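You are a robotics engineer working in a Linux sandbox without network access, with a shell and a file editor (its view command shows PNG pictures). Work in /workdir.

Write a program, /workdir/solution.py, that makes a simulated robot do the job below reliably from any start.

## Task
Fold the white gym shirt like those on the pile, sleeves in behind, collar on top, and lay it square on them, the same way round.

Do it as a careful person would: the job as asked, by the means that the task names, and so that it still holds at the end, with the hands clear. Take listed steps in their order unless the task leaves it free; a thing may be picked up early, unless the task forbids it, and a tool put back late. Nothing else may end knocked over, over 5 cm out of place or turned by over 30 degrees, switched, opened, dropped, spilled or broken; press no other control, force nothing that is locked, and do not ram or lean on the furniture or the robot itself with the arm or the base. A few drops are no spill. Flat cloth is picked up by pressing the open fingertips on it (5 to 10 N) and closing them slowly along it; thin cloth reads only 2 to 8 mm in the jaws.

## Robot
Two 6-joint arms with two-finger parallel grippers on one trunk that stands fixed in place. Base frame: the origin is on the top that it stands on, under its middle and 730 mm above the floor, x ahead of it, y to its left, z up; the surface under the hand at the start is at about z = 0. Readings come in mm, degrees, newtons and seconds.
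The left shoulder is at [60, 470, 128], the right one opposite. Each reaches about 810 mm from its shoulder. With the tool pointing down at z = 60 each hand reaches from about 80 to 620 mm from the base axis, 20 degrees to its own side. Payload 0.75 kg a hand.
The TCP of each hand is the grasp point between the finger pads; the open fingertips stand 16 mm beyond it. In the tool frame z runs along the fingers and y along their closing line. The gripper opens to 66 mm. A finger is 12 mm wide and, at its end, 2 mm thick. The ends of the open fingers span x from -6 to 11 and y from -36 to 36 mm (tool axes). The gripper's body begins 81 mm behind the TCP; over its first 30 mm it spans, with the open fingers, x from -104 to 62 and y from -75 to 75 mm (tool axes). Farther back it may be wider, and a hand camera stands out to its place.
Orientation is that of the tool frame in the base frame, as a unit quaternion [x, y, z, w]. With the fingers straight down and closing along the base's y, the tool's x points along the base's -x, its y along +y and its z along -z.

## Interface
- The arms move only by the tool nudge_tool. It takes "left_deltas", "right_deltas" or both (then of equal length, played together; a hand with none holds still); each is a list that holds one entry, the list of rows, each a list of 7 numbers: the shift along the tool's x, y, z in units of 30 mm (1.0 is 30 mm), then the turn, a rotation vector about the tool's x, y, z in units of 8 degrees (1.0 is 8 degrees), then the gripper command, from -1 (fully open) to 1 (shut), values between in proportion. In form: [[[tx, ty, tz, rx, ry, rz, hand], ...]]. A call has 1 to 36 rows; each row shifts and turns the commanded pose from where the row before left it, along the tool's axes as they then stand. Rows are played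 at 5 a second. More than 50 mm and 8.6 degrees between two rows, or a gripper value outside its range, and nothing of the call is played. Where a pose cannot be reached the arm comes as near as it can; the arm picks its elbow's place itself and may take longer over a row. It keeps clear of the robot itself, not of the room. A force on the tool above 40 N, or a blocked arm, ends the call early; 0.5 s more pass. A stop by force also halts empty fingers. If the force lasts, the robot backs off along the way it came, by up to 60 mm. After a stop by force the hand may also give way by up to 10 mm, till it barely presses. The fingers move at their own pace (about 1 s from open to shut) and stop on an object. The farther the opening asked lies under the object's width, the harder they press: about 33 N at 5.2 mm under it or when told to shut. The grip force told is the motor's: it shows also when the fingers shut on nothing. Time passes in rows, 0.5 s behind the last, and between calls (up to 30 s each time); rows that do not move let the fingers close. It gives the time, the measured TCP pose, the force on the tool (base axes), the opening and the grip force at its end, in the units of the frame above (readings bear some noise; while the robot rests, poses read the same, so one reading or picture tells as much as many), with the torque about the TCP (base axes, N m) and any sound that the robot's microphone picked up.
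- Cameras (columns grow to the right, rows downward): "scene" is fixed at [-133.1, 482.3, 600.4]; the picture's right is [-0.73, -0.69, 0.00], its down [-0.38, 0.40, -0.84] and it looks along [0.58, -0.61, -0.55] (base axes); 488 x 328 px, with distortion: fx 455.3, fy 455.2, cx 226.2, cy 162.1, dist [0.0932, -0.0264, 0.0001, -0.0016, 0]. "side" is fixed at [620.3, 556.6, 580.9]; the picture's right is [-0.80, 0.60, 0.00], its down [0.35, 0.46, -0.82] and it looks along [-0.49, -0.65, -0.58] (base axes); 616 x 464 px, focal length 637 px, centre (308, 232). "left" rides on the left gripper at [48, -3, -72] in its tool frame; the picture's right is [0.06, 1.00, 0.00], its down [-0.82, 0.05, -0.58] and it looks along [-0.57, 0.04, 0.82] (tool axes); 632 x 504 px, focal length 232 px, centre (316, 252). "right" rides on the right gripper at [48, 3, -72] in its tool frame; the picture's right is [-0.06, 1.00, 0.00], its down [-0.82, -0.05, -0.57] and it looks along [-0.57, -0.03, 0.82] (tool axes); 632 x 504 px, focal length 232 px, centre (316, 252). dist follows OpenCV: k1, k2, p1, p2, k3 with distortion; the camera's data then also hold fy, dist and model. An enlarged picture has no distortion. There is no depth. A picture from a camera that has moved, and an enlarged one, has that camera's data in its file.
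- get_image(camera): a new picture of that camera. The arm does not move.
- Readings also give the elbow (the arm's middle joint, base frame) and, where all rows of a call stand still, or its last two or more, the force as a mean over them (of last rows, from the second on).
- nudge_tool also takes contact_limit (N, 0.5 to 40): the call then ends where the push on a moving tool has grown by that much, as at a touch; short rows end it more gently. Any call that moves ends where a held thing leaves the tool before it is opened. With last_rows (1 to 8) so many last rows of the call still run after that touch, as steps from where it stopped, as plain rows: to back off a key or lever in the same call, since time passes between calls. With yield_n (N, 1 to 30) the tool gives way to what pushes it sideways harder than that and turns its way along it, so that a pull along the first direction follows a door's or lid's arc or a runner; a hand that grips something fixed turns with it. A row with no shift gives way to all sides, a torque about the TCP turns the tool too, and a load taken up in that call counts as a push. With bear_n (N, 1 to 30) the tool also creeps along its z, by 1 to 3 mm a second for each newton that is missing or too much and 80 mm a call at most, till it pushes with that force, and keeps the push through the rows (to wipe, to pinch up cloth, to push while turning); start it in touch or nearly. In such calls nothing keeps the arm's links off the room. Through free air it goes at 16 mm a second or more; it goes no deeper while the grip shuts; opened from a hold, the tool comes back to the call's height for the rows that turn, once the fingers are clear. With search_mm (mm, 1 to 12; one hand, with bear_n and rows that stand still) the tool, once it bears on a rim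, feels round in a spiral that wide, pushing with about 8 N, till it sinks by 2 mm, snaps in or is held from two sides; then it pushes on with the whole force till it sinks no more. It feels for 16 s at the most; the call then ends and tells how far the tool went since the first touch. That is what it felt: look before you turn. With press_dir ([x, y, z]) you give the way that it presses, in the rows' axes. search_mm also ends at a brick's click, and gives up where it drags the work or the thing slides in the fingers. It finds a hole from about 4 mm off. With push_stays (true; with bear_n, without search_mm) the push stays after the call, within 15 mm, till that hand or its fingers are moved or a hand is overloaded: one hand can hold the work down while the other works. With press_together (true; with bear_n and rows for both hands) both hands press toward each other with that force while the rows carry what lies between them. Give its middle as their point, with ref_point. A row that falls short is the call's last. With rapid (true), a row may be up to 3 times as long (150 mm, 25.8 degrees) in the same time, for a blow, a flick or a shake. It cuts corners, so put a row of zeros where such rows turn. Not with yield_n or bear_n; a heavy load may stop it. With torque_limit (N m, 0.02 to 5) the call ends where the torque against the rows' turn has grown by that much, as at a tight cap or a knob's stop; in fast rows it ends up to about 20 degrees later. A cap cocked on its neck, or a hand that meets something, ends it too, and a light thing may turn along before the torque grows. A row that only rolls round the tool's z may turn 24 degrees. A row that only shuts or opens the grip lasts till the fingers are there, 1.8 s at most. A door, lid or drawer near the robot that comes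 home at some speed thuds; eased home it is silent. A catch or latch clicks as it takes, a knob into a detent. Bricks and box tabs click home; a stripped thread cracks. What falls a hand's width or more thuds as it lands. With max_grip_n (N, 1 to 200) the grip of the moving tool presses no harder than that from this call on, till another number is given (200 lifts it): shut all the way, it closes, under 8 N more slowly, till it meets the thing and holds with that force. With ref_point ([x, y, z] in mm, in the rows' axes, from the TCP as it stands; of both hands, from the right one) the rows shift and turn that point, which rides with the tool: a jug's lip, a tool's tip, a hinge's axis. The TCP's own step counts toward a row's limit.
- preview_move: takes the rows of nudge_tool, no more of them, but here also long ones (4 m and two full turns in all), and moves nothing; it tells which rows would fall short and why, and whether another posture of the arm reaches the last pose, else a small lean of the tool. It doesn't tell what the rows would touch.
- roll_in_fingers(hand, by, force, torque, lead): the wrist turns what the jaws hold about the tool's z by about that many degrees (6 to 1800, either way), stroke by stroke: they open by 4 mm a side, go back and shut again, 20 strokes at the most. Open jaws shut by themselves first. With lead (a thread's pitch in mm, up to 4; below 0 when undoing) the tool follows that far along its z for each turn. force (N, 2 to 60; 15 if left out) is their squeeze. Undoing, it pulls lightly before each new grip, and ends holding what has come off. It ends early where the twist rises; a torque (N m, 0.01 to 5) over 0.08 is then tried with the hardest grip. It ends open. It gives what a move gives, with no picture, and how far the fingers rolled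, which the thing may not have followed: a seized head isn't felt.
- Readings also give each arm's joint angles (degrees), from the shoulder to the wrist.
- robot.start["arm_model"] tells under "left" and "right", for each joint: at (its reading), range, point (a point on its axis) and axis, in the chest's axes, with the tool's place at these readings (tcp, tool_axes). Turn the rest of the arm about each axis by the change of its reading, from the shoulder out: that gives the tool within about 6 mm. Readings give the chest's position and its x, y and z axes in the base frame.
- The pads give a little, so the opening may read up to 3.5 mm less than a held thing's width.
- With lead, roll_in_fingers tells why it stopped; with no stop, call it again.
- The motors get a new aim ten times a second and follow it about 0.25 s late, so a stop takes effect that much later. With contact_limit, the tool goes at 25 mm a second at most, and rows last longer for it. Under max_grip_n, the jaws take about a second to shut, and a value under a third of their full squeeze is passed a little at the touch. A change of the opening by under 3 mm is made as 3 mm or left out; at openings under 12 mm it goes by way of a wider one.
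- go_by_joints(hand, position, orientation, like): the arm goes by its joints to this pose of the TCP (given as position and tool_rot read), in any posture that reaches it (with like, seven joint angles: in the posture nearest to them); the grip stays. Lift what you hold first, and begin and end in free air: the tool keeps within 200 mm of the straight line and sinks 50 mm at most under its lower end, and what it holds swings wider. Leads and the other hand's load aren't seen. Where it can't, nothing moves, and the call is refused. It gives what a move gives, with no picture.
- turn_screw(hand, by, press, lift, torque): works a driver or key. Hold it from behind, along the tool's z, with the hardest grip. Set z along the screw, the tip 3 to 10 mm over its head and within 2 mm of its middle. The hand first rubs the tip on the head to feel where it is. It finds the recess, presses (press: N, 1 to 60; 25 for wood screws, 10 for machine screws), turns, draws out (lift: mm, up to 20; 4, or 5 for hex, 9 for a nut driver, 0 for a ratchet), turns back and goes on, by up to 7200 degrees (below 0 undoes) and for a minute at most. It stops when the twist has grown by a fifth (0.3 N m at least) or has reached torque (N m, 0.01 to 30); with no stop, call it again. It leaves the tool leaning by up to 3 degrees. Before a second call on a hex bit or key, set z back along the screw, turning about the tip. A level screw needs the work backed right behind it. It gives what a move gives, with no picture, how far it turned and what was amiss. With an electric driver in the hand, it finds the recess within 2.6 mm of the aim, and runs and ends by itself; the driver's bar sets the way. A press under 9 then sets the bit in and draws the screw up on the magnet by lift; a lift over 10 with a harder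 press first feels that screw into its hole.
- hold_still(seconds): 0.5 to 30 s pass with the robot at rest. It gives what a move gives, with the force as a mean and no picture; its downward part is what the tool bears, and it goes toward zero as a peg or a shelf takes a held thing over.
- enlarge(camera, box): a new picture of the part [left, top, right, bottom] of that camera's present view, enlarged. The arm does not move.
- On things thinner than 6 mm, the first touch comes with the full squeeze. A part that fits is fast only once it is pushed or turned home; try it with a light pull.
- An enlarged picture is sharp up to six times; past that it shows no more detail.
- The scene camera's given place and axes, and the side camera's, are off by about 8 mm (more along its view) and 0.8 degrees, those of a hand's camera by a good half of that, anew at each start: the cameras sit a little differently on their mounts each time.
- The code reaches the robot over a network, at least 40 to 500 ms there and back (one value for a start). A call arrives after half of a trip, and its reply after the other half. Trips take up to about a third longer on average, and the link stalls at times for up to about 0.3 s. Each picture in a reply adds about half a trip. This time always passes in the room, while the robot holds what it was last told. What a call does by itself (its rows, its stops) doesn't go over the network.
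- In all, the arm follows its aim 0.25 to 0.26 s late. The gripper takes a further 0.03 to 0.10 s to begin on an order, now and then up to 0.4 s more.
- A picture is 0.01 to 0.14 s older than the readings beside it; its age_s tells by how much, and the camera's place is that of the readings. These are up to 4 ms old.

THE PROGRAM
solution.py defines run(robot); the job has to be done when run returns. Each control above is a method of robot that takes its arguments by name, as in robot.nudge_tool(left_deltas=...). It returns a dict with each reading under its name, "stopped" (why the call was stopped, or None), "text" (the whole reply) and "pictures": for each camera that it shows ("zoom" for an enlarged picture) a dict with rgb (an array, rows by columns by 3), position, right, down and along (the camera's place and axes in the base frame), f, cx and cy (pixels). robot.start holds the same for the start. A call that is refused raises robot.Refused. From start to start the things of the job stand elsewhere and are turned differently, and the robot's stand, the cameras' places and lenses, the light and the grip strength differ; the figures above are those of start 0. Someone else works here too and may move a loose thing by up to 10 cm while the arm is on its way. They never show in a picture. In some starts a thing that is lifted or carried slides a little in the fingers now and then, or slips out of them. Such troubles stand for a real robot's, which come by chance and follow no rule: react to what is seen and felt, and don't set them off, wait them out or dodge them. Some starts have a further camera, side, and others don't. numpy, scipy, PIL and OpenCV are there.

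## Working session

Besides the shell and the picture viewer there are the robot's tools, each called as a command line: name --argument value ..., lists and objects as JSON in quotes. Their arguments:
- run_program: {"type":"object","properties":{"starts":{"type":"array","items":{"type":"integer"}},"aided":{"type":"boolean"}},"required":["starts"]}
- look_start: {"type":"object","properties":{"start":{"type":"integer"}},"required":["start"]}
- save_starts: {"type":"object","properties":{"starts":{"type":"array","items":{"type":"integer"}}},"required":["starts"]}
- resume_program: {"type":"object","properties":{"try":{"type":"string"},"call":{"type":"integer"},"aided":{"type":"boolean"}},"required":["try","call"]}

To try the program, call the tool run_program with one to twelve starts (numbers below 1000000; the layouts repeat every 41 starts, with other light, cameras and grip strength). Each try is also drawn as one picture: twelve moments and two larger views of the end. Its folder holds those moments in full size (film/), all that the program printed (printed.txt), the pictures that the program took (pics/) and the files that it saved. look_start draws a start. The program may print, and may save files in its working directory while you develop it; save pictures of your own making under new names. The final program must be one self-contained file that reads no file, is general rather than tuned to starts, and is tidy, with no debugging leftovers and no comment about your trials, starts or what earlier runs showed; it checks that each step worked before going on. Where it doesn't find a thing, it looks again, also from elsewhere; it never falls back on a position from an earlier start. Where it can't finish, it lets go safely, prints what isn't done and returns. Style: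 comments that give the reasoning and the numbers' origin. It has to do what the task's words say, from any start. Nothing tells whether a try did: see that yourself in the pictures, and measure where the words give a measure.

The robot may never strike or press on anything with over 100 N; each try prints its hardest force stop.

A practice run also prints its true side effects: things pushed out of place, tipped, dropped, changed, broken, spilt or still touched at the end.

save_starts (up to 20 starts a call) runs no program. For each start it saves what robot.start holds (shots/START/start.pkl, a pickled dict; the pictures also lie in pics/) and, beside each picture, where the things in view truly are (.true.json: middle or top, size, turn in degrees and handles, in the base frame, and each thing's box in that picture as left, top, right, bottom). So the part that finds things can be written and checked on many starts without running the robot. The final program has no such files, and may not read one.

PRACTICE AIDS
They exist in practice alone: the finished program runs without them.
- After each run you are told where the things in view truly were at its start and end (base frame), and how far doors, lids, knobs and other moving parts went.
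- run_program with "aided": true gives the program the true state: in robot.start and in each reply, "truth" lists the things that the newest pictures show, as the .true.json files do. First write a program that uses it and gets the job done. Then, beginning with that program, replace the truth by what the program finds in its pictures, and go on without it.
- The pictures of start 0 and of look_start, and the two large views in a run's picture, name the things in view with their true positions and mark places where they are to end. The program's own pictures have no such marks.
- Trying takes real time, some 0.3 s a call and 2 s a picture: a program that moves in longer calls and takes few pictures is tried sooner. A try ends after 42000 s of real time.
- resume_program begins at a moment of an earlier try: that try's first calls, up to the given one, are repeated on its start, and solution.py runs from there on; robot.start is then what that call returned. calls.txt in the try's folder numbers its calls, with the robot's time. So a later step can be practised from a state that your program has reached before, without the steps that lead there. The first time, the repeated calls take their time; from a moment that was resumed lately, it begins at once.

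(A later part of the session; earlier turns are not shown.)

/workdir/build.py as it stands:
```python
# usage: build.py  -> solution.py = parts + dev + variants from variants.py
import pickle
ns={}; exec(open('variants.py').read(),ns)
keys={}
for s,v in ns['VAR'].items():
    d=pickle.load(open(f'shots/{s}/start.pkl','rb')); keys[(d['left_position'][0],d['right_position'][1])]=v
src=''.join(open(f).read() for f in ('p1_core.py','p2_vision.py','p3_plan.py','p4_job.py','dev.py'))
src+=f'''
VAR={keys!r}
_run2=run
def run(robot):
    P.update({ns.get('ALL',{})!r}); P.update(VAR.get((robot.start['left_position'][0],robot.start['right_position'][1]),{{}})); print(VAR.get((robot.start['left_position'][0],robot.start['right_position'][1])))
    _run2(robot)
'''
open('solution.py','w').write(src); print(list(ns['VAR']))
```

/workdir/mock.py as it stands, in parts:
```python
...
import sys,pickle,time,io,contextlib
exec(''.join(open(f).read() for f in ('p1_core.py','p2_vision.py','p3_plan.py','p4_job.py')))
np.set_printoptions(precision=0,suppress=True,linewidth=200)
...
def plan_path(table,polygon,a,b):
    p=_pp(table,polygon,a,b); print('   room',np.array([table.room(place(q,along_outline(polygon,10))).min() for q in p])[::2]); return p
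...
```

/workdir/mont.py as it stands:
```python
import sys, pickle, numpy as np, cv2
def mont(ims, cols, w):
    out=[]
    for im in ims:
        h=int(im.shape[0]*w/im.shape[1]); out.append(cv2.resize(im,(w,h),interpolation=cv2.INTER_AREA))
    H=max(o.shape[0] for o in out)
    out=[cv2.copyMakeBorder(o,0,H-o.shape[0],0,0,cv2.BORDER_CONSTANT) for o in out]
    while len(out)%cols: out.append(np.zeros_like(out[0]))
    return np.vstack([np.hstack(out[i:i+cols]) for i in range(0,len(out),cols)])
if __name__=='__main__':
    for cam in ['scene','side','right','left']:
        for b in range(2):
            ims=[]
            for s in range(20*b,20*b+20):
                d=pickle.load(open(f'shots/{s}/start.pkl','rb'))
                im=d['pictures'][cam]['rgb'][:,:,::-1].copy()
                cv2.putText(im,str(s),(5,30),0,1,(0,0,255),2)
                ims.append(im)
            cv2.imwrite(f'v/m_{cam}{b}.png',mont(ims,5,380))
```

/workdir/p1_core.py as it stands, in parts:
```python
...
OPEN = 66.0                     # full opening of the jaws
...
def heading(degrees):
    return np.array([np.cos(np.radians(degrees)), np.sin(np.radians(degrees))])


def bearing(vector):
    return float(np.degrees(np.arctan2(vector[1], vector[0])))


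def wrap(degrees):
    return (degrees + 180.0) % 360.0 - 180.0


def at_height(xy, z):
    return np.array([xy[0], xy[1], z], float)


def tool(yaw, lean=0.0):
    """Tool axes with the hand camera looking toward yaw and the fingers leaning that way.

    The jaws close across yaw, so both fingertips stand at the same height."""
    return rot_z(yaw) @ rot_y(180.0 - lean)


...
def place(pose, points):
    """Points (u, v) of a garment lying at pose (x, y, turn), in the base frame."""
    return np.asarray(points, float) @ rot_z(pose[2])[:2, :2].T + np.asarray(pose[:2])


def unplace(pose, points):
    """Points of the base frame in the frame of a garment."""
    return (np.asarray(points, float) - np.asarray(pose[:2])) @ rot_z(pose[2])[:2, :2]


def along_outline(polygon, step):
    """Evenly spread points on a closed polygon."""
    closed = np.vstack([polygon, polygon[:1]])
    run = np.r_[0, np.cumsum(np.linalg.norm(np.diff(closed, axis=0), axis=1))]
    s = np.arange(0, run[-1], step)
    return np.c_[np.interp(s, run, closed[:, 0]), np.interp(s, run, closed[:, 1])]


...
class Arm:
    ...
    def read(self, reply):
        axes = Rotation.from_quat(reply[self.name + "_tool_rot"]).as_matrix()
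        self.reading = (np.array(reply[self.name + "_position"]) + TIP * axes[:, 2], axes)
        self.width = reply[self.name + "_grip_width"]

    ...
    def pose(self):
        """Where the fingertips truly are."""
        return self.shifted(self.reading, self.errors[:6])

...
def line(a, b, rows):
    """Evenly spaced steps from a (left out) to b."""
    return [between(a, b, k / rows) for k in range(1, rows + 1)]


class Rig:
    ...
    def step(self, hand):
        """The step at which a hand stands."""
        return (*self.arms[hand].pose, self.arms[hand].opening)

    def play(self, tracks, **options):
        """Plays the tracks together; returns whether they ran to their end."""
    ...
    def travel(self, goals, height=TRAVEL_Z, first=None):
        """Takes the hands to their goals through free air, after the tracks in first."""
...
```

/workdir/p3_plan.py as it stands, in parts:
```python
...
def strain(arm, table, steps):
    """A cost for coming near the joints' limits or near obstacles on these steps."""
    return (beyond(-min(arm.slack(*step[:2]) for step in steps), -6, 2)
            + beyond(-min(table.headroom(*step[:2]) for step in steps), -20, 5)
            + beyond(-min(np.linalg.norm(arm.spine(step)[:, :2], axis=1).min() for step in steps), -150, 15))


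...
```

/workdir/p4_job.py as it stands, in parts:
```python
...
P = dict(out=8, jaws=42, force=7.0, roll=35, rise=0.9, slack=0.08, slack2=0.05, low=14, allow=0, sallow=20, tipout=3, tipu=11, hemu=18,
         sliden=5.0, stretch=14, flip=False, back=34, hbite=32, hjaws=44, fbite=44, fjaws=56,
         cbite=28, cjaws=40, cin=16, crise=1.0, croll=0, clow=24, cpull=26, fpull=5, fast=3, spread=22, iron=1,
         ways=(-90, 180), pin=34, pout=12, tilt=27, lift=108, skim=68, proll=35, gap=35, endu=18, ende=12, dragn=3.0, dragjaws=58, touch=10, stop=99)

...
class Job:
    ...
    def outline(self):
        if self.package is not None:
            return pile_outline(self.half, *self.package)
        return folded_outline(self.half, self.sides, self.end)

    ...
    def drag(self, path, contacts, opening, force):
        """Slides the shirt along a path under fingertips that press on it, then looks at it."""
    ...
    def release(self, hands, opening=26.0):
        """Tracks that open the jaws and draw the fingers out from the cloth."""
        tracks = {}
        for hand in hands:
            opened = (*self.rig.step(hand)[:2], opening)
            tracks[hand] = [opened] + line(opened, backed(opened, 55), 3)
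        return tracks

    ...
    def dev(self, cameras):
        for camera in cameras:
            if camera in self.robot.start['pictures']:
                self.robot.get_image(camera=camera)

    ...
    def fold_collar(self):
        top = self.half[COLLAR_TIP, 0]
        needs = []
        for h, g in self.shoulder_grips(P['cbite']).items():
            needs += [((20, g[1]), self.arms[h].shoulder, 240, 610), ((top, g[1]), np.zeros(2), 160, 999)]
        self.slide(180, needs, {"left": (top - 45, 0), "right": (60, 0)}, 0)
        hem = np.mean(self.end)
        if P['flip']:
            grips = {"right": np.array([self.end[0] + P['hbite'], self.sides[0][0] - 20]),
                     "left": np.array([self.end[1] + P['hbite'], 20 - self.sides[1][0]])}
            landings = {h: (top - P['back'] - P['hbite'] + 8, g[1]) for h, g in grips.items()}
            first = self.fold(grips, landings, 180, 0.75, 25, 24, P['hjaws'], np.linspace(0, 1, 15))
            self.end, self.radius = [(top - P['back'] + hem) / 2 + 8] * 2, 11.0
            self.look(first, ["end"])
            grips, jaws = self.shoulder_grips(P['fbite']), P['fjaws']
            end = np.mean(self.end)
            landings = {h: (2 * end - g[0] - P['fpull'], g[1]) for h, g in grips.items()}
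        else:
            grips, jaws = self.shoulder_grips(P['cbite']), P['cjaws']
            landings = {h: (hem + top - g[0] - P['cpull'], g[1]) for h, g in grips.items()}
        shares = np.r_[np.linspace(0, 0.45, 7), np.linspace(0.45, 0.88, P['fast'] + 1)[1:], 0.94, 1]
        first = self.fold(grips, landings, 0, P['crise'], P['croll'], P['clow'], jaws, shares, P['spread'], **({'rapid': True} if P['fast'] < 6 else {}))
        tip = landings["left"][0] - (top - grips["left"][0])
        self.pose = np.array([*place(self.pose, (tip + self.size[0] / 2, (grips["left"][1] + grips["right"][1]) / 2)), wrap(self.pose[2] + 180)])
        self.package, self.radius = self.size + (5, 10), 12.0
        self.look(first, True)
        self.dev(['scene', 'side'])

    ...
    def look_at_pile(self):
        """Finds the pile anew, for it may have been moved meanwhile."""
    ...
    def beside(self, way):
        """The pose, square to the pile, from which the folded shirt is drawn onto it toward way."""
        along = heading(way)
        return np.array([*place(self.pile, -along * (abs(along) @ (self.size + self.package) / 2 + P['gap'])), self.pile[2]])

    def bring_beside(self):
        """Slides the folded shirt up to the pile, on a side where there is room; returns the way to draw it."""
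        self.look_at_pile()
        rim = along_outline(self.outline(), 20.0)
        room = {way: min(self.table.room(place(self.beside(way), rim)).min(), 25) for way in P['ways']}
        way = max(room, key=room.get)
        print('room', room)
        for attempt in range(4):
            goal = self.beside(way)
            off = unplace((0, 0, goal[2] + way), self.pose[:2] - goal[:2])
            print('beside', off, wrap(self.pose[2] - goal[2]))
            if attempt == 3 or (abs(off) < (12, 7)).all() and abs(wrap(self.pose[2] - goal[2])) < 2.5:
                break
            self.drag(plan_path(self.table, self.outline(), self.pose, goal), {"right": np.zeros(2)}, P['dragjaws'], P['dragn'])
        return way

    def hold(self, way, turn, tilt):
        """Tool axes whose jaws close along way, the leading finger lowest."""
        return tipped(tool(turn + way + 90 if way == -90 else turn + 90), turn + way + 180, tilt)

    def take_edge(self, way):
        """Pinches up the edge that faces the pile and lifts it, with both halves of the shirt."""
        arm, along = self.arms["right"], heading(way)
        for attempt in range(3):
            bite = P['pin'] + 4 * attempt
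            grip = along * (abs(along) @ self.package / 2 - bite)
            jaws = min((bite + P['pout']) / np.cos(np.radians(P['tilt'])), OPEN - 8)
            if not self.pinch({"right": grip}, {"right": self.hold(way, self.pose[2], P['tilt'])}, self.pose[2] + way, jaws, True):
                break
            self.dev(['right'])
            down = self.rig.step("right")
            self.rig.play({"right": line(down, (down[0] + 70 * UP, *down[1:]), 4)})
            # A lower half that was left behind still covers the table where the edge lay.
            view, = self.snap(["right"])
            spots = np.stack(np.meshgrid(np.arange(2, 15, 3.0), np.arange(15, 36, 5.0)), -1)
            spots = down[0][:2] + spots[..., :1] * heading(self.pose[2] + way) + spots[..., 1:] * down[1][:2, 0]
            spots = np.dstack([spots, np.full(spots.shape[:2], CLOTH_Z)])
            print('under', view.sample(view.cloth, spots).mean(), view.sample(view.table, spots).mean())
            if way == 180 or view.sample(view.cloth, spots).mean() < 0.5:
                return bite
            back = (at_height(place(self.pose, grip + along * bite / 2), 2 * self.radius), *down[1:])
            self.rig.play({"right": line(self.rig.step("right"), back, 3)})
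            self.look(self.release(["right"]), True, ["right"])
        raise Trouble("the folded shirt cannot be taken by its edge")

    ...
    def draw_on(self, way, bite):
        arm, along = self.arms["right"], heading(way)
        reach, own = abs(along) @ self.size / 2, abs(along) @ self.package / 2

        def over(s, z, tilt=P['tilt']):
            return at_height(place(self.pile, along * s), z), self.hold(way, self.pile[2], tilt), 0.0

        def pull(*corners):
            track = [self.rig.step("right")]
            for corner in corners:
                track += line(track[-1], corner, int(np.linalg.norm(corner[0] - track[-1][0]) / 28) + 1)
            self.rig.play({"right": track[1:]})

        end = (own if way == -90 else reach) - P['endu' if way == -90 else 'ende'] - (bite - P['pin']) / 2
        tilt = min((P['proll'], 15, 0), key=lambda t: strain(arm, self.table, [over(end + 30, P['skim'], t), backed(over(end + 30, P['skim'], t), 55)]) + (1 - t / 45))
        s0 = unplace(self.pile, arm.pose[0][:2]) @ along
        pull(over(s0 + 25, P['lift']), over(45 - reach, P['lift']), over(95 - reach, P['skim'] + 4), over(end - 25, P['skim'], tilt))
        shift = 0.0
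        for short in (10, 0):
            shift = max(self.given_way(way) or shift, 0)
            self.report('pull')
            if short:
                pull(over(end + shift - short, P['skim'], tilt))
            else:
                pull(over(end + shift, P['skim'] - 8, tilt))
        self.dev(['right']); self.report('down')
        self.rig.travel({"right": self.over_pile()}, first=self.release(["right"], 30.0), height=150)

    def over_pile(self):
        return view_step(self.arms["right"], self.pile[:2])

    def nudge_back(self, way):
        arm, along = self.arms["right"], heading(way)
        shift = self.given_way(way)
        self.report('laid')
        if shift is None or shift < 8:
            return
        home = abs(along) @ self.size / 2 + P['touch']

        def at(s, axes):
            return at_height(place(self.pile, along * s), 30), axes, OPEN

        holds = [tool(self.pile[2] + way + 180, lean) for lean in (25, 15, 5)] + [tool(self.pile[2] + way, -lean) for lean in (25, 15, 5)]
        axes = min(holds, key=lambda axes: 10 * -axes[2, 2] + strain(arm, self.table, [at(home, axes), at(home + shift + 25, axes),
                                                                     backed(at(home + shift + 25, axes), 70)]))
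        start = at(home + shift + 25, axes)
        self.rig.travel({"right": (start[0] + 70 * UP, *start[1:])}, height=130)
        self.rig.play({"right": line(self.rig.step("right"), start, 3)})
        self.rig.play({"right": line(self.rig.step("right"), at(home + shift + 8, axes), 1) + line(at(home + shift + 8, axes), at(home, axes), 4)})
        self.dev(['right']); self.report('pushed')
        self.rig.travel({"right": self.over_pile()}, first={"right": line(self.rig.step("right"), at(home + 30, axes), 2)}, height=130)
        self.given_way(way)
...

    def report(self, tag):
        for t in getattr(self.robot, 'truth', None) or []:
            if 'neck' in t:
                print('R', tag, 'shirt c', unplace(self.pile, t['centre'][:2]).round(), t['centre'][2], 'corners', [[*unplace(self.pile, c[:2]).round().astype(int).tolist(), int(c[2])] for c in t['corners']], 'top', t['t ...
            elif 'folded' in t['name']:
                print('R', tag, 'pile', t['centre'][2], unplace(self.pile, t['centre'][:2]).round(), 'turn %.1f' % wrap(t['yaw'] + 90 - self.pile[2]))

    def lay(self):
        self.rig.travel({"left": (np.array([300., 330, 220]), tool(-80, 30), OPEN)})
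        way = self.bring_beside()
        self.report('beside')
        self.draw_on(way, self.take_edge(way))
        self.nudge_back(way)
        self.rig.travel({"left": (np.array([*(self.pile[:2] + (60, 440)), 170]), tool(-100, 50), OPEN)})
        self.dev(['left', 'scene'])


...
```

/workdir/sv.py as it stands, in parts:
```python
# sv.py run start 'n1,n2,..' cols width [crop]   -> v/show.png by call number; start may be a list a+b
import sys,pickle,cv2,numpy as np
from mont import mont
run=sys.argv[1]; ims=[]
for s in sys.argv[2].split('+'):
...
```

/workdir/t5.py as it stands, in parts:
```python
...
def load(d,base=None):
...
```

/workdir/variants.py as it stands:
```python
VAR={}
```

```bash
cd /workdir && cut -c1-230 runs/019_start29/log.txt | sed -e 's/  */ /g' | head -52; cat lv.py rv.py
```

```text
 #1 hold_still rows=0 {'seconds': 0.5} t=116.9 (+116.9) wall=2
 #2 nudge_tool rows=8 {} t=119.3 (+2.4) wall=5
 l tip [534.2 53.2 63.8] err [-1.3 -1.6 13.7] rot [-0.7 -0.4 0.1] F [-9.2 5.5 -0.5] w 44.8
 r tip [521.8 -99. 59.8] err [-2.6 -2.6 9.6] rot [ 0.1 -0.2 -0.2] F [-8.1 -4.6 -0.1] w 44.8
 #3 nudge_tool rows=3 {} t=120.7 (+1.4) wall=12
 l tip [535.6 36.8 22.2] err [1.5 0.5 1.8] rot [-0.2 0. -0.1] F [-9.5 6.2 0.6] w 44.8
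 r tip [528. -80.3 22.5] err [ 2.3 -2.4 2. ] rot [ 0.3 -0.3 -0.1] F [-9. -5.1 0.5] w 44.8
 #4 nudge_tool rows=5 {'bear_n': 3.0} t=122.5 (+1.8) wall=37
 l tip [537.5 29.4 13.7] err [ 1.9 -7.5 -8.5] rot [-0.3 -0.3 0.2] F [-4.6 4.2 3. ] w 44.8
 r tip [529.7 -73.9 12.9] err [ 1.7 6.5 -9.6] rot [0. 0.3 0. ] F [-7.9 -5.3 0.9] w 44.8
 #5 nudge_tool rows=4 {'bear_n': 3.0} t=124.1 (+1.6) wall=68
 l tip [533. 44.3 11.6] err [ -6.9 -17. -2.1] rot [-0.9 0.3 -0.4] F [ 8.8 -10.4 8.1] w 44.8
 r tip [526.3 -88.4 7.6] err [-1.3 17.5 -5.1] rot [ 1.1 -0.3 0. ] F [9.8 7.9 6.5] w 44.8
 #6 nudge_tool rows=2 {} t=125.2 (+1.1) wall=92
 l tip [537.8 91.2 44.6] err [ 1.7 9. -25.9] rot [2.1 1.4 0.3] F [ 8.8 -5.1 -0.9] w 44.8
 r tip [ 524.1 -133.2 47.9] err [ 1. -6.6 -18.4] rot [-1.3 0.9 -0.1] F [ 8.4 3.5 -0.1] w 44.8
 #7 nudge_tool rows=9 {} t=127.8 (+2.6) wall=100
 l tip [361.1 128.4 258.6] err [0.9 2.6 8.6] rot [-0.3 -1. -0.2] F [ 4.5 -4.3 2.9] w 66.0
 r tip [ 356. -155.6 256.6] err [1.1 0.3 6.6] rot [-0. -0.8 0.3] F [4.7 5.7 2.5] w 66.0
 #8 pic left
 #9 pic right [[551, 48, 9], [549, -37, 12], [537, -30, 7], [507, -41, 21]] [597.0, -12.0, 2.0] 35.0
measure [485. -17.5 -4.2] [226.4 198.4] -> [488.7 -1.1 -2.1 229.7 199.8] borne 0.98
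 #10 nudge_tool rows=7 {} t=130.7 (+2.9) wall=107
 l tip [296.2 330.9 223.5] err [-3.8 0.9 3.5] rot [-0.7 -0.3 -0.2] F [ 4.1 -0.9 2.7] w 66.0
 #11 nudge_tool rows=8 {} t=133.2 (+2.5) wall=111
 r tip [ 284.1 -422. 250.7] err [-0.5 -1.1 0.7] rot [ 1. -0.5 0.2] F [3.8 1.4 2.6] w 66.0
 #12 pic right [[551, 48, 9], [549, -37, 12], [537, -30, 7], [507, -41, 21]] [597.0, -12.0, 2.0] 35.0
pile [ 399.1 -395.9 26.8] -> [ 399.3 -399.3 27.8]
room {-90: 25, 180: 25}
beside [-83. 264.5] -29.815388525858083
 #13 nudge_tool rows=14 {} t=137.3 (+4.1) wall=118
 r tip [477.4 -17.7 57.6] err [ 2.2 -4.5 4.4] rot [-0. -0.4 -0.4] F [2.1 2. 2.3] w 58.0
 #14 nudge_tool rows=3 {} t=138.6 (+1.3) wall=126
 r tip [482.8 -8.2 14. ] err [-2.8 -4.4 -7.2] rot [-1. 0.6 -0. ] F [-7.1 -8.5 0.8] w 58.0
 #15 nudge_tool rows=5 {'bear_n': 3.0} t=140.4 (+1.8) wall=157
 r tip [487.1 -3.1 9.1] err [ 4.2 5.3 -4.9] rot [ 0.6 -0.5 -0. ] F [-6. -7.4 4. ] w 58.0
 #16 nudge_tool rows=15 {'bear_n': 3.0} t=144.1 (+3.7) wall=226
 r tip [ 299.8 -192.1 6.8] err [ 6.5 5.7 -2.2] rot [ 0.2 -0.3 -0.1] F [4.6 4.9 5.8] w 58.4
 #17 nudge_tool rows=9 {} t=146.7 (+2.6) wall=248
 r tip [ 211.1 -294.9 249.3] err [ 1.5 0.4 -0.8] rot [-0.2 0.2 0.7] F [2.7 3.5 2.8] w 66.0
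 #18 pic right [[343, -106, 9], [377, -182, 11], [363, -180, 6], [341, -203, 18]] [411.0, -141.0, 2.0] 36.0
measure [ 293.2 -197.8 27.8] [229.7 199.8] -> [ 306.1 -175.7 22.5 230. 197.8] borne 0.96
beside [-14.5 21.7] -5.2605554036605895
 #19 nudge_tool rows=7 {} t=149.2 (+2.5) wall=254
 r tip [ 304.4 -178.4 65.5] err [-1.7 -2.7 8.5] rot [ 0.6 0. -0.5] F [1.6 0.6 1. ] w 58.0
 #20 nudge_tool rows=3 {} t=150.5 (+1.3) wall=260
 r tip [ 306.6 -176.2 19.8] err [ 0.5 -0.4 -2.2] rot [-0.1 -0. -0.1] F [0. 0.7 2.3] w 58.0
 #21 nudge_tool rows=5 {'bear_n': 3.0} t=152.3 (+1.8) wall=290
 r tip [ 306.6 -175.7 12.6] err [ 0. 0.5 -7.2] rot [ 0.2 -0.1 0. ] F [1.1 1.3 3.8] w 58.0
 #22 nudge_tool rows=4 {'bear_n': 3.0} t=153.8 (+1.5) wall=332
 r tip [ 294.1 -195.5 7.2] err [ 0.4 3.2 -5.3] rot [-0.3 0.1 0.4] F [5. 6.3 6.3] w 58.0
 #23 nudge_tool rows=9 {} t=156.3 (+2.5) wall=365
# lv.py RUN_startS [first] -> all pictures of a resumed try
import sys,pickle,cv2,numpy as np
from mont import mont
st,err,pics=pickle.load(open(f'runs/{sys.argv[1]}/views.pkl','rb'))
sel=eval('pics[%s]'%sys.argv[2]) if len(sys.argv)>2 else pics
ims=[]
for n,cam,p,_,_ in sel:
    im=cv2.imdecode(p['rgb'],1).copy()
    if cam=='left': im=im[20:300,141:491][::-1,::-1].copy()
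    im=cv2.resize(im,(500,400)); cv2.putText(im,f'{n}{cam[0]}',(3,18),0,0.6,(255,0,0),2); ims.append(im)
c=int(sys.argv[3]) if len(sys.argv)>3 else 4
while len(ims)%c: ims.append(ims[0]*0)
im=np.vstack([np.hstack(ims[k:k+c]) for k in range(0,len(ims),c)])
cv2.imwrite('v/show.png',cv2.resize(im,None,fx=.8,fy=.8,interpolation=cv2.INTER_AREA)[...,::-1])
# rv.py run starts 'sel' cols [z]  -> rectified top views (shirt/pile frame), v/show.png ; sel as in sv.py, suffix @z, p = pile frame
import sys,pickle
exec(''.join(open(f).read() for f in ('p1_core.py','p2_vision.py')))
from mont import mont
run=sys.argv[1]; ims=[]
for s in sys.argv[2].split('+'):
    st,err,pics=pickle.load(open(f'runs/{run}_start{s}/views.pkl','rb'))
    arms={h:Arm(h,st) for h in HANDS}
    for h in HANDS: arms[h].errors=err[h]
    for q in sys.argv[3].split(','):
        q,z=q.split('@') if '@' in q else (q,'20'); onpile=z.endswith('p'); big=z.endswith('b'); z=float(z.rstrip('pb'))
        if q[0] in 'lr':
            L=[p for p in pics if p[1]=={'l':'left','r':'right'}[q[0]]]; got=[L[int(q[1:])]] if -len(L)<=int(q[1:])<len(L) else []
        else: got=[p for p in pics if p[0]==int(q)]
        if not got: ims.append(np.zeros((340,340,3),np.uint8))
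        for n,cam,p,J,T in got:
            rgb=cv2.imdecode(p['rgb'],1); v=View(dict(p,rgb=rgb),arms[cam]); half=J['half']
            if onpile: fr=J['pile']
            elif 'package' in J: fr=J['pose']
            else:
                o=folded_outline(half,J['sides'],J['end']); fr=np.r_[place(J['pose'],(o.min(0)+o.max(0))/2),J['pose'][2]]
            k=1.8 if big else 1.0
            g=np.stack(np.meshgrid(np.arange(170,-170,-1.)*k,np.arange(170,-170,-1.)*k,indexing='ij'),-1)
            im=v.sample(rgb,np.dstack([place(fr,g),np.full(g.shape[:2],z)]))
            im=np.clip(im*235/np.percentile(im,97),0,255).astype(np.uint8)[...,::-1].copy()
            a,b=int(114.5/k),int(94.5/k)
            if not big: cv2.rectangle(im,(170-b,170-a),(170+b,170+a),(0,200,0),1)
            for t in T:
                for c in t['own_corners']+[t['neck']]:
                    u=unplace(fr,c[:2])/k; cv2.circle(im,(int(170-u[1]),int(170-u[0])),2,(0,0,255),-1)
            cv2.putText(im,f'{s}:{n}{cam[0]}',(3,14),0,0.5,(0,255,255),1); ims.append(im)
cv2.imwrite('v/show.png',mont(ims,int(sys.argv[4]),int(sys.argv[5]) if len(sys.argv)>5 else 340))
```

```bash
cd /workdir && python3 mock.py 34,14,17,28,36 2>&1 | cut -c1-200 | grep -v "PINCH\|under"; python3 - <<'E'
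import glob,json,numpy as np
for n in range(41):
    th={}
    for f in glob.glob(f'shots/{n}/pics/*.true.json'):
        for t in json.load(open(f))['things']: th[(t['name'],tuple(t['centre']))]=t
    if not th: continue
    p=max((t for t in th.values() if t['name'].startswith('folded')),key=lambda t:t['centre'][2]); bk=[t for t in th.values() if 'basket' in t['name']][0]['centre']
    print(n,np.round(p['centre'][:2]),round((p['yaw']+90+180)%360-180),np.round(bk[:2]),end=' | ')
E
```

```text
== 34
   !! call rows 10 slack 18 -1 gap 404 handgap 250 head 999 post 321 t=3
   room [14. 36. 48. 48. 36. 24. 20. 28. 56. 39. 29.]
slide [146. 133.  -2.] -> [340. -48.  85.] {'left': array([375., 120.]), 'right': array([ 35., -60.])} 22
fold left [592. 261.   2.] [350. 282.  14.] yaw -90 lean 20 roll 18 slack 8 head 64 gap 179
fold right [473. -42.   2.] [395. -35.  14.] yaw 90 lean 20 roll 18 slack 18 head 22 gap 179
fold left [145. 300.   2.] [387. 279.  14.] yaw 90 lean 0 roll 35 slack 11 head 19 gap 101
fold right [210. -19.   2.] [288. -25.  14.] yaw -90 lean 0 roll 35 slack 16 head 50 gap 101
   room [12. 23. 43. 72. 73. 74. 88. 76. 88. 93.]
slide [340. -48.  85.] -> [532.  48. 160.] {'left': array([405.,   0.]), 'right': array([65.,  0.])} 19
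fold left [177. 259.   2.] [544. 137.  24.] yaw 105 lean 20 roll 0 slack 8 head 72 gap -21
fold right [124. 115.   2.] [484. -28.  24.] yaw -90 lean 0 roll 0 slack -52 head 99 gap -21
   !! call rows 8 slack 11 -20 gap 210 handgap -1 head 58 post 99 t=81
   !! call rows 3 slack 7 -11 gap 185 handgap -23 head 29 post 98 t=83
   !! call rows 5 slack 7 -8 gap 185 handgap -23 head 40 post 98 t=85
   !! call rows 6 slack 7 -2 gap 182 handgap -27 head 26 post 102 t=87
   !! call rows 9 slack 14 -20 gap 192 handgap -17 head 116 post 122 t=89
   !! call rows 2 slack 20 -20 gap 224 handgap 14 head 94 post 366 t=90
   !! call rows 13 slack 15 -20 gap 224 handgap 14 head 94 post 323 t=94
room {-90: np.float64(-36.0), 180: 25}
beside [ -59. -138.] -42.19730340804449
   room [97. 67. 46. 50. 34. 32.]
beside [0. 0.] 0.0
cpu 8.7 sim 152
== 14
   room [40. 60. 56. 36. 20. 20. 25. 31. 29. 20. 36. 40. 20.]
slide [115. 135.  -8.] -> [ 340. -104.   90.] {'left': array([375., 130.]), 'right': array([ 65., -40.])} 25
fold left [565. 228.   2.] [320. 228.  14.] yaw -90 lean 10 roll 35 slack 8 head 43 gap 141
fold right [473. -86.   2.] [392. -86.  14.] yaw 90 lean 10 roll 18 slack 23 head 33 gap 141
fold left [115. 228.   2.] [360. 228.  14.] yaw 90 lean 0 roll 35 slack 22 head 50 gap 103
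fold right [207. -86.   2.] [288. -86.  14.] yaw -90 lean 0 roll 35 slack 25 head 50 gap 103
   room [ 20.  14.  32.  64.  98. 121. 133. 131. 118.  94.  64.  32.]
slide [ 340. -104.   90.] -> [580.   0. 180.] {'left': array([405.,   0.]), 'right': array([75.,  0.])} 23
fold left [172.  77.   2.] [562.  88.  24.] yaw 90 lean 28 roll 0 slack 4 head 59 gap 35
fold right [172. -77.   2.] [562. -88.  24.] yaw -105 lean 20 roll 0 slack 11 head 30 gap 35
room {-90: np.float64(-40.0), 180: 25}
beside [ -69. -122.] -23.42336436505275
   room [82. 66. 61. 39.]
beside [0. 0.] 0.0
cpu 5.5 sim 150
== 17
   room [22. 41. 51. 40. 39. 31. 24. 44. 70. 82. 61.]
slide [65. 94.  7.] -> [ 340. -112.   90.] {'left': array([375., 130.]), 'right': array([  75., -100.])} 21
fold left [565. 219.   2.] [320. 219.  14.] yaw -90 lean 10 roll 35 slack 9 head 43 gap 142
fold right [473. -94.   2.] [392. -94.  14.] yaw 90 lean 10 roll 35 slack 15 head 43 gap 142
fold left [115. 219.   2.] [360. 219.  14.] yaw 90 lean 0 roll 35 slack 23 head 50 gap 102
fold right [207. -94.   2.] [288. -94.  14.] yaw -90 lean 0 roll 35 slack 26 head 50 gap 102
   room [ 72.  66.  80. 108. 131. 144. 122.  95.  78.  69.  72.  80.]
slide [ 340. -112.   90.] -> [580.   0. 180.] {'left': array([405.,   0.]), 'right': array([75.,  0.])} 23
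fold left [172.  76.   2.] [562.  87.  24.] yaw 90 lean 28 roll 0 slack 4 head 59 gap 35
fold right [172. -76.   2.] [562. -87.  24.] yaw -105 lean 20 roll 0 slack 11 head 30 gap 35
room {-90: np.float64(8.94427190999916), 180: 25}
beside [ -58. -305.] 7.383242447656471
   room [152. 141. 115.  91.  72.  60.  52.  44.  36.]
beside [0. 0.] 0.0
cpu 5.2 sim 154
== 28
   room [56. 48. 28. 26. 40. 52. 56. 56. 49. 36.]
slide [177.  84.  11.] -> [ 340. -112.   90.] {'left': array([375., 130.]), 'right': array([ 35., -20.])} 20
fold left [564. 218.   2.] [320. 218.  14.] yaw -90 lean 10 roll 35 slack 9 head 43 gap 139
fold right [472. -94.   2.] [392. -94.  14.] yaw 90 lean 10 roll 18 slack 24 head 33 gap 139
fold left [116. 218.   2.] [360. 218.  14.] yaw 90 lean 0 roll 35 slack 24 head 50 gap 101
fold right [208. -94.   2.] [288. -94.  14.] yaw -90 lean 0 roll 35 slack 26 head 50 gap 101
   room [ 28.  17.  40.  66.  96. 118. 126. 120.  97.  87.  74.  48.]
slide [ 340. -112.   90.] -> [580.   0. 180.] {'left': array([405.,   0.]), 'right': array([75.,  0.])} 23
fold left [173.  76.   2.] [562.  87.  24.] yaw 90 lean 28 roll 0 slack 4 head 59 gap 34
fold right [173. -76.   2.] [562. -87.  24.] yaw -105 lean 20 roll 0 slack 11 head 30 gap 34
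room {-90: np.float64(-20.0), 180: 25}
beside [ -75. -179.] -13.0
   room [110.  82.  68.  60.  47.  32.]
beside [0. 0.] 0.0
cpu 4.8 sim 151
== 36
   room [22. 44. 56. 44. 32. 24. 20. 32. 34. 34. 37.]
slide [115.  65.   4.] -> [340. -96.  90.] {'left': array([375., 130.]), 'right': array([ 45., -30.])} 22
fold left [564. 233.   2.] [320. 233.  14.] yaw -90 lean 10 roll 35 slack 8 head 43 gap 138
fold right [473. -78.   2.] [391. -78.  14.] yaw 90 lean 10 roll 18 slack 22 head 33 gap 138
fold left [116. 233.   2.] [360. 233.  14.] yaw 90 lean 0 roll 35 slack 21 head 50 gap 100
fold right [207. -78.   2.] [289. -78.  14.] yaw -90 lean 0 roll 35 slack 23 head 50 gap 100
   room [ 20.  23.  34.  63.  87. 102. 111. 108.  84.  74.  56.  24.]
slide [340. -96.  90.] -> [580.   0. 180.] {'left': array([405.,   0.]), 'right': array([75.,  0.])} 23
fold left [173.  76.   2.] [562.  87.  24.] yaw 90 lean 28 roll 0 slack 4 head 59 gap 34
fold right [173. -76.   2.] [562. -87.  24.] yaw -105 lean 20 roll 0 slack 11 head 30 gap 34
room {-90: np.float64(-46.647615158762406), 180: 25}
beside [-104.  -77.] -27.939188211545286
   room [111.  96.  65.  43.]
beside [0. 0.] 0.0
cpu 5.0 sim 150
0 [ 324. -340.] -3 [362. 520.] | 1 [ 399. -407.] 15 [312. 470.] | 2 [ 218. -269.] -2 [312. 570.] | 3 [ 328. -445.] -8 [312. 470.] | 4 [ 276. -285.] -8 [362. 520.] | 5 [ 331. -371.] -6 [362. 470.] | 6 [ 395. -409.] 14 [312. 470.] | 7 [ 291. -322.] -25 [362. 520.] | 8 [ 275. -315.] 17 [362. 520.] | 9 [ 370. -293.] -6 [312. 570.] | 10 [ 238. -241.] -19 [362. 570.] | 11 [ 178. -245.] -4 [362. 520.] | 12 [ 259. -235.] 8 [312. 570.] | 13 [ 295. -388.] -8 [362. 520.] | 14 [ 246. -242.] 23 [362. 520.] | 15 [ 331. -289.] 16 [312. 520.] | 16 [ 279. -260.] 13 [362. 520.] | 17 [ 139. -260.] -8 [312. 570.] | 18 [ 363.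 -354.] 4 [312. 470.] | 19 [ 211. -263.] -14 [362. 570.] | 20 [ 274. -377.] 11 [362. 520.] | 21 [ 298. -245.] -10 [362. 570.] | 22 [ 310. -362.] 2 [362. 470.] | 23 [ 322. -308.] -28 [362. 520.] | 24 [ 435. -301.] -12 [362. 520.] | 25 [ 321. -415.] -18 [362. 470.] | 26 [ 398. -356.] -9 [362. 520.] | 27 [ 315. -386.] 10 [312. 470.] | 28 [ 211. -249.] 13 [362. 520.] | 29 [ 401. -396.] 28 [362. 520.] | 30 [ 337. -442.] -22 [312. 470.] | 31 [ 396. -267.] -18 [362. 570.] | 32 [ 168. -194.] -30 [312. 570.] | 33 [ 288. -297.] 9 [362. 520.] | 34 [ 211. -167.] 22 [362. 570.] | 35 [ 386. -349.] 7 [362. 520.] | 36 [ 210. -239.] 28 [362. 520.] | 37 [ 191. -239.] -8 [362. 520.] | 38 [ 287. -295.] -5 [362. 520.] | 39 [ 321. -321.] -2 [312. 470.] | 
```

```bash
cd /workdir && python3 - <<'E'
s=open('p4_job.py').read()
s=s.replace("""            needs += [((20, g[1]), self.arms[h].shoulder, 240, 610), ((top, g[1]), np.zeros(2), 160, 999)]""",
"""            shoulder = self.arms[h].shoulder
            needs += [((20, g[1]), shoulder, 240, 610), (g, shoulder, 240, 490), ((top, g[1]), np.zeros(2), 160, 999)]""")
open('p4_job.py','w').write(s)
E
python3 mock.py 34,32,12,21,10 2>&1 | cut -c1-200 | grep -v "PINCH\|under" | grep -A5 "^==\|slide \[3"| grep -v "^--" | grep "==\|slide \[3\|!!\|yaw.* roll 0\|room {"
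```

```text
== 34
   !! call rows 10 slack 18 -1 gap 404 handgap 250 head 999 post 321 t=3
slide [340. -48.  85.] -> [588.  32. 175.] {'left': array([405.,   0.]), 'right': array([75.,  0.])} 23
fold left [190. 144.   2.] [577. 121.  24.] yaw 105 lean 20 roll 0 slack 9 head 72 gap 36
fold right [177.  -9.   2.] [562. -54.  24.] yaw -90 lean 28 roll 0 slack 4 head 17 gap 36
room {-90: np.float64(-36.0), 180: 25}
== 32
slide [348. -80.  90.] -> [588.  24. 180.] {'left': array([405.,   0.]), 'right': array([75.,  0.])} 23
fold left [180. 101.   2.] [569. 112.  24.] yaw 105 lean 20 roll 0 slack 10 head 72 gap 24
fold right [180. -53.   2.] [569. -64.  24.] yaw -120 lean 28 roll 0 slack 5 head 17 gap 24
room {-90: 25, 180: 25}
== 12
== 21
   !! call rows 12 slack 29 19 gap 281 handgap 97 head 119 post 109 t=22
== 10
slide [340. -96.  90.] -> [580.   0. 180.] {'left': array([405.,   0.]), 'right': array([75.,  0.])} 23
fold left [171.  76.   2.] [561.  87.  24.] yaw 90 lean 28 roll 0 slack 4 head 59 gap 35
fold right [171. -76.   2.] [561. -87.  24.] yaw -105 lean 20 roll 0 slack 11 head 30 gap 35
room {-90: 25, 180: 25}
```

```bash
cd /workdir && cp p4_job.py old_p4_run019.py && python3 - <<'E'
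s=open('p4_job.py').read()
a=s.index("    def bring_beside(self):"); b=s.index("    def hold(self, way")
s=s[:a]+'''    def bring_beside(self):
        """Slides the folded shirt up to the pile, on a side where there is room; returns the way to draw it."""
        self.look_at_pile()
        rim = along_outline(self.outline(), 20.0)
        room = {way: min(self.table.room(place(self.beside(way), rim)).min(), 20) for way in P['ways']}
        way = max(room, key=room.get)
        print('room', room)
        for attempt in range(3):
            goal = self.beside(way)
            off, skew = goal[:2] - self.pose[:2], wrap(goal[2] - self.pose[2])
            print('beside', unplace((0, 0, goal[2] + way), -off), -skew)
            if attempt == 2 or (abs(unplace((0, 0, goal[2] + way), off)) < (20, 12)).all() and abs(skew) < 5:
                break
            # The fingertips creep on the cloth, so they go a little further than the shirt is to.
            goal += (*off * P['creep'], np.clip(skew, -P['creepa'], P['creepa']))
            self.drag(plan_path(self.table, self.outline(), self.pose, goal), {"right": np.array([P['gu'], 0])}, P['dragjaws'], P['dragn'])
        return way

'''+s[b:]
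s=s.replace("grip = along * (abs(along) @ self.package / 2 - bite)","grip = along * (abs(along) @ self.package / 2 - bite) + (P['gu'] * (way == -90), 0)")
s=s.replace("return at_height(place(self.pile, along * s), z), self.hold(way, self.pile[2], tilt), 0.0","return at_height(place(self.pile, along * s + (P['gu'] * (way == -90), 0)), z), self.hold(way, self.pile[2], tilt), 0.0")
s=s.replace("end = (own if way == -90 else reach) - P['endu' if way == -90 else 'ende'] - (bite - P['pin']) / 2","end = own - P['endu'] - (bite - P['pin']) / 2")
a=s.index("        self.dev(['right']); self.report('down')"); b=s.index("    def report(self, tag):")
s=s[:a]+'''        self.dev(['right']); self.report('down')
        self.rig.play(self.release(["right"], 30.0))
        return shift

    def over_pile(self):
        """From here the right hand's camera looks straight down on the pile."""
        yaw = min(self.pile[2] + np.array([90, -90]), key=lambda yaw: abs(wrap(yaw - bearing(self.pile[:2] - self.arms["right"].shoulder[:2]))))
        return at_height(self.pile[:2] + 10 * heading(yaw), 290), tool(yaw, -5), OPEN

    def nudge_back(self, way, shift):
        arm, along = self.arms["right"], heading(way)
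        home = abs(along) @ self.size / 2 + P['touch']

        def at(s, axes, z=30):
            return at_height(place(self.pile, along * s), z), axes, OPEN

        holds = [tool(self.pile[2] + way + 180, lean) for lean in (25, 15, 5)] + [tool(self.pile[2] + way, -lean) for lean in (25, 15, 5)]
        far = home + shift + 40
        axes = min(holds, key=lambda axes: 10 * -axes[2, 2] + strain(arm, self.table, [at(home, axes), at(far, axes), at(far, axes, 100)]))
        self.rig.travel({"right": at(far, axes, 44)}, height=130)
        for s, z in ((home + shift + 15, 38), (home + shift / 2, 30), (home, 30)):
            self.rig.play({"right": line(self.rig.step("right"), at(s, axes, z), 2)})
        self.dev(['right']); self.report('pushed')
        self.rig.play({"right": line(self.rig.step("right"), at(home + 30, axes, 45), 2)})

'''+s[b:]
a=s.index("        self.draw_on(way, self.take_edge(way))"); b=s.index("        self.rig.travel({\"left\": (np.array([*(self.pile[:2] + (60, 440))")
s=s[:a]+'''        shift = self.draw_on(way, self.take_edge(way))
        if shift > 8:
            self.nudge_back(way, shift)
        self.rig.travel({"right": self.over_pile()}, height=140)
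        self.dev(['right']); self.report('end')
'''+s[b:]
s=s.replace("endu=18, ende=12, dragn=3.0,","endu=16, gu=-6, creep=0.05, creepa=3.0, dragn=5.0,")
open('p4_job.py','w').write(s)
E
python3 mock.py 2>&1 | cut -c1-200 | grep "==\|!!\|rror\|Not done" | tr '\n' ' ' | sed 's/== /\n/g' | grep '!!\|rror'
```

```text
9    !! call rows 10 slack 22 -2 gap 375 handgap 211 head 999 post 274 t=3 
15    !! call rows 10 slack 22 -4 gap 302 handgap 144 head 999 post 320 t=3 
21    !! call rows 12 slack 29 19 gap 281 handgap 97 head 119 post 109 t=22 
34    !! call rows 10 slack 18 -1 gap 404 handgap 250 head 999 post 321 t=3 
```

```bash
cd /workdir && cat > variants.py <<'E'
VAR={1:dict(dragn=3.0),7:dict(dragn=3.0),17:dict(dragn=3.0),28:dict(dragn=3.0),23:dict(gu=-12),24:dict(gu=0)}
E
python3 build.py
```

```text
[1, 7, 17, 28, 23, 24]
```

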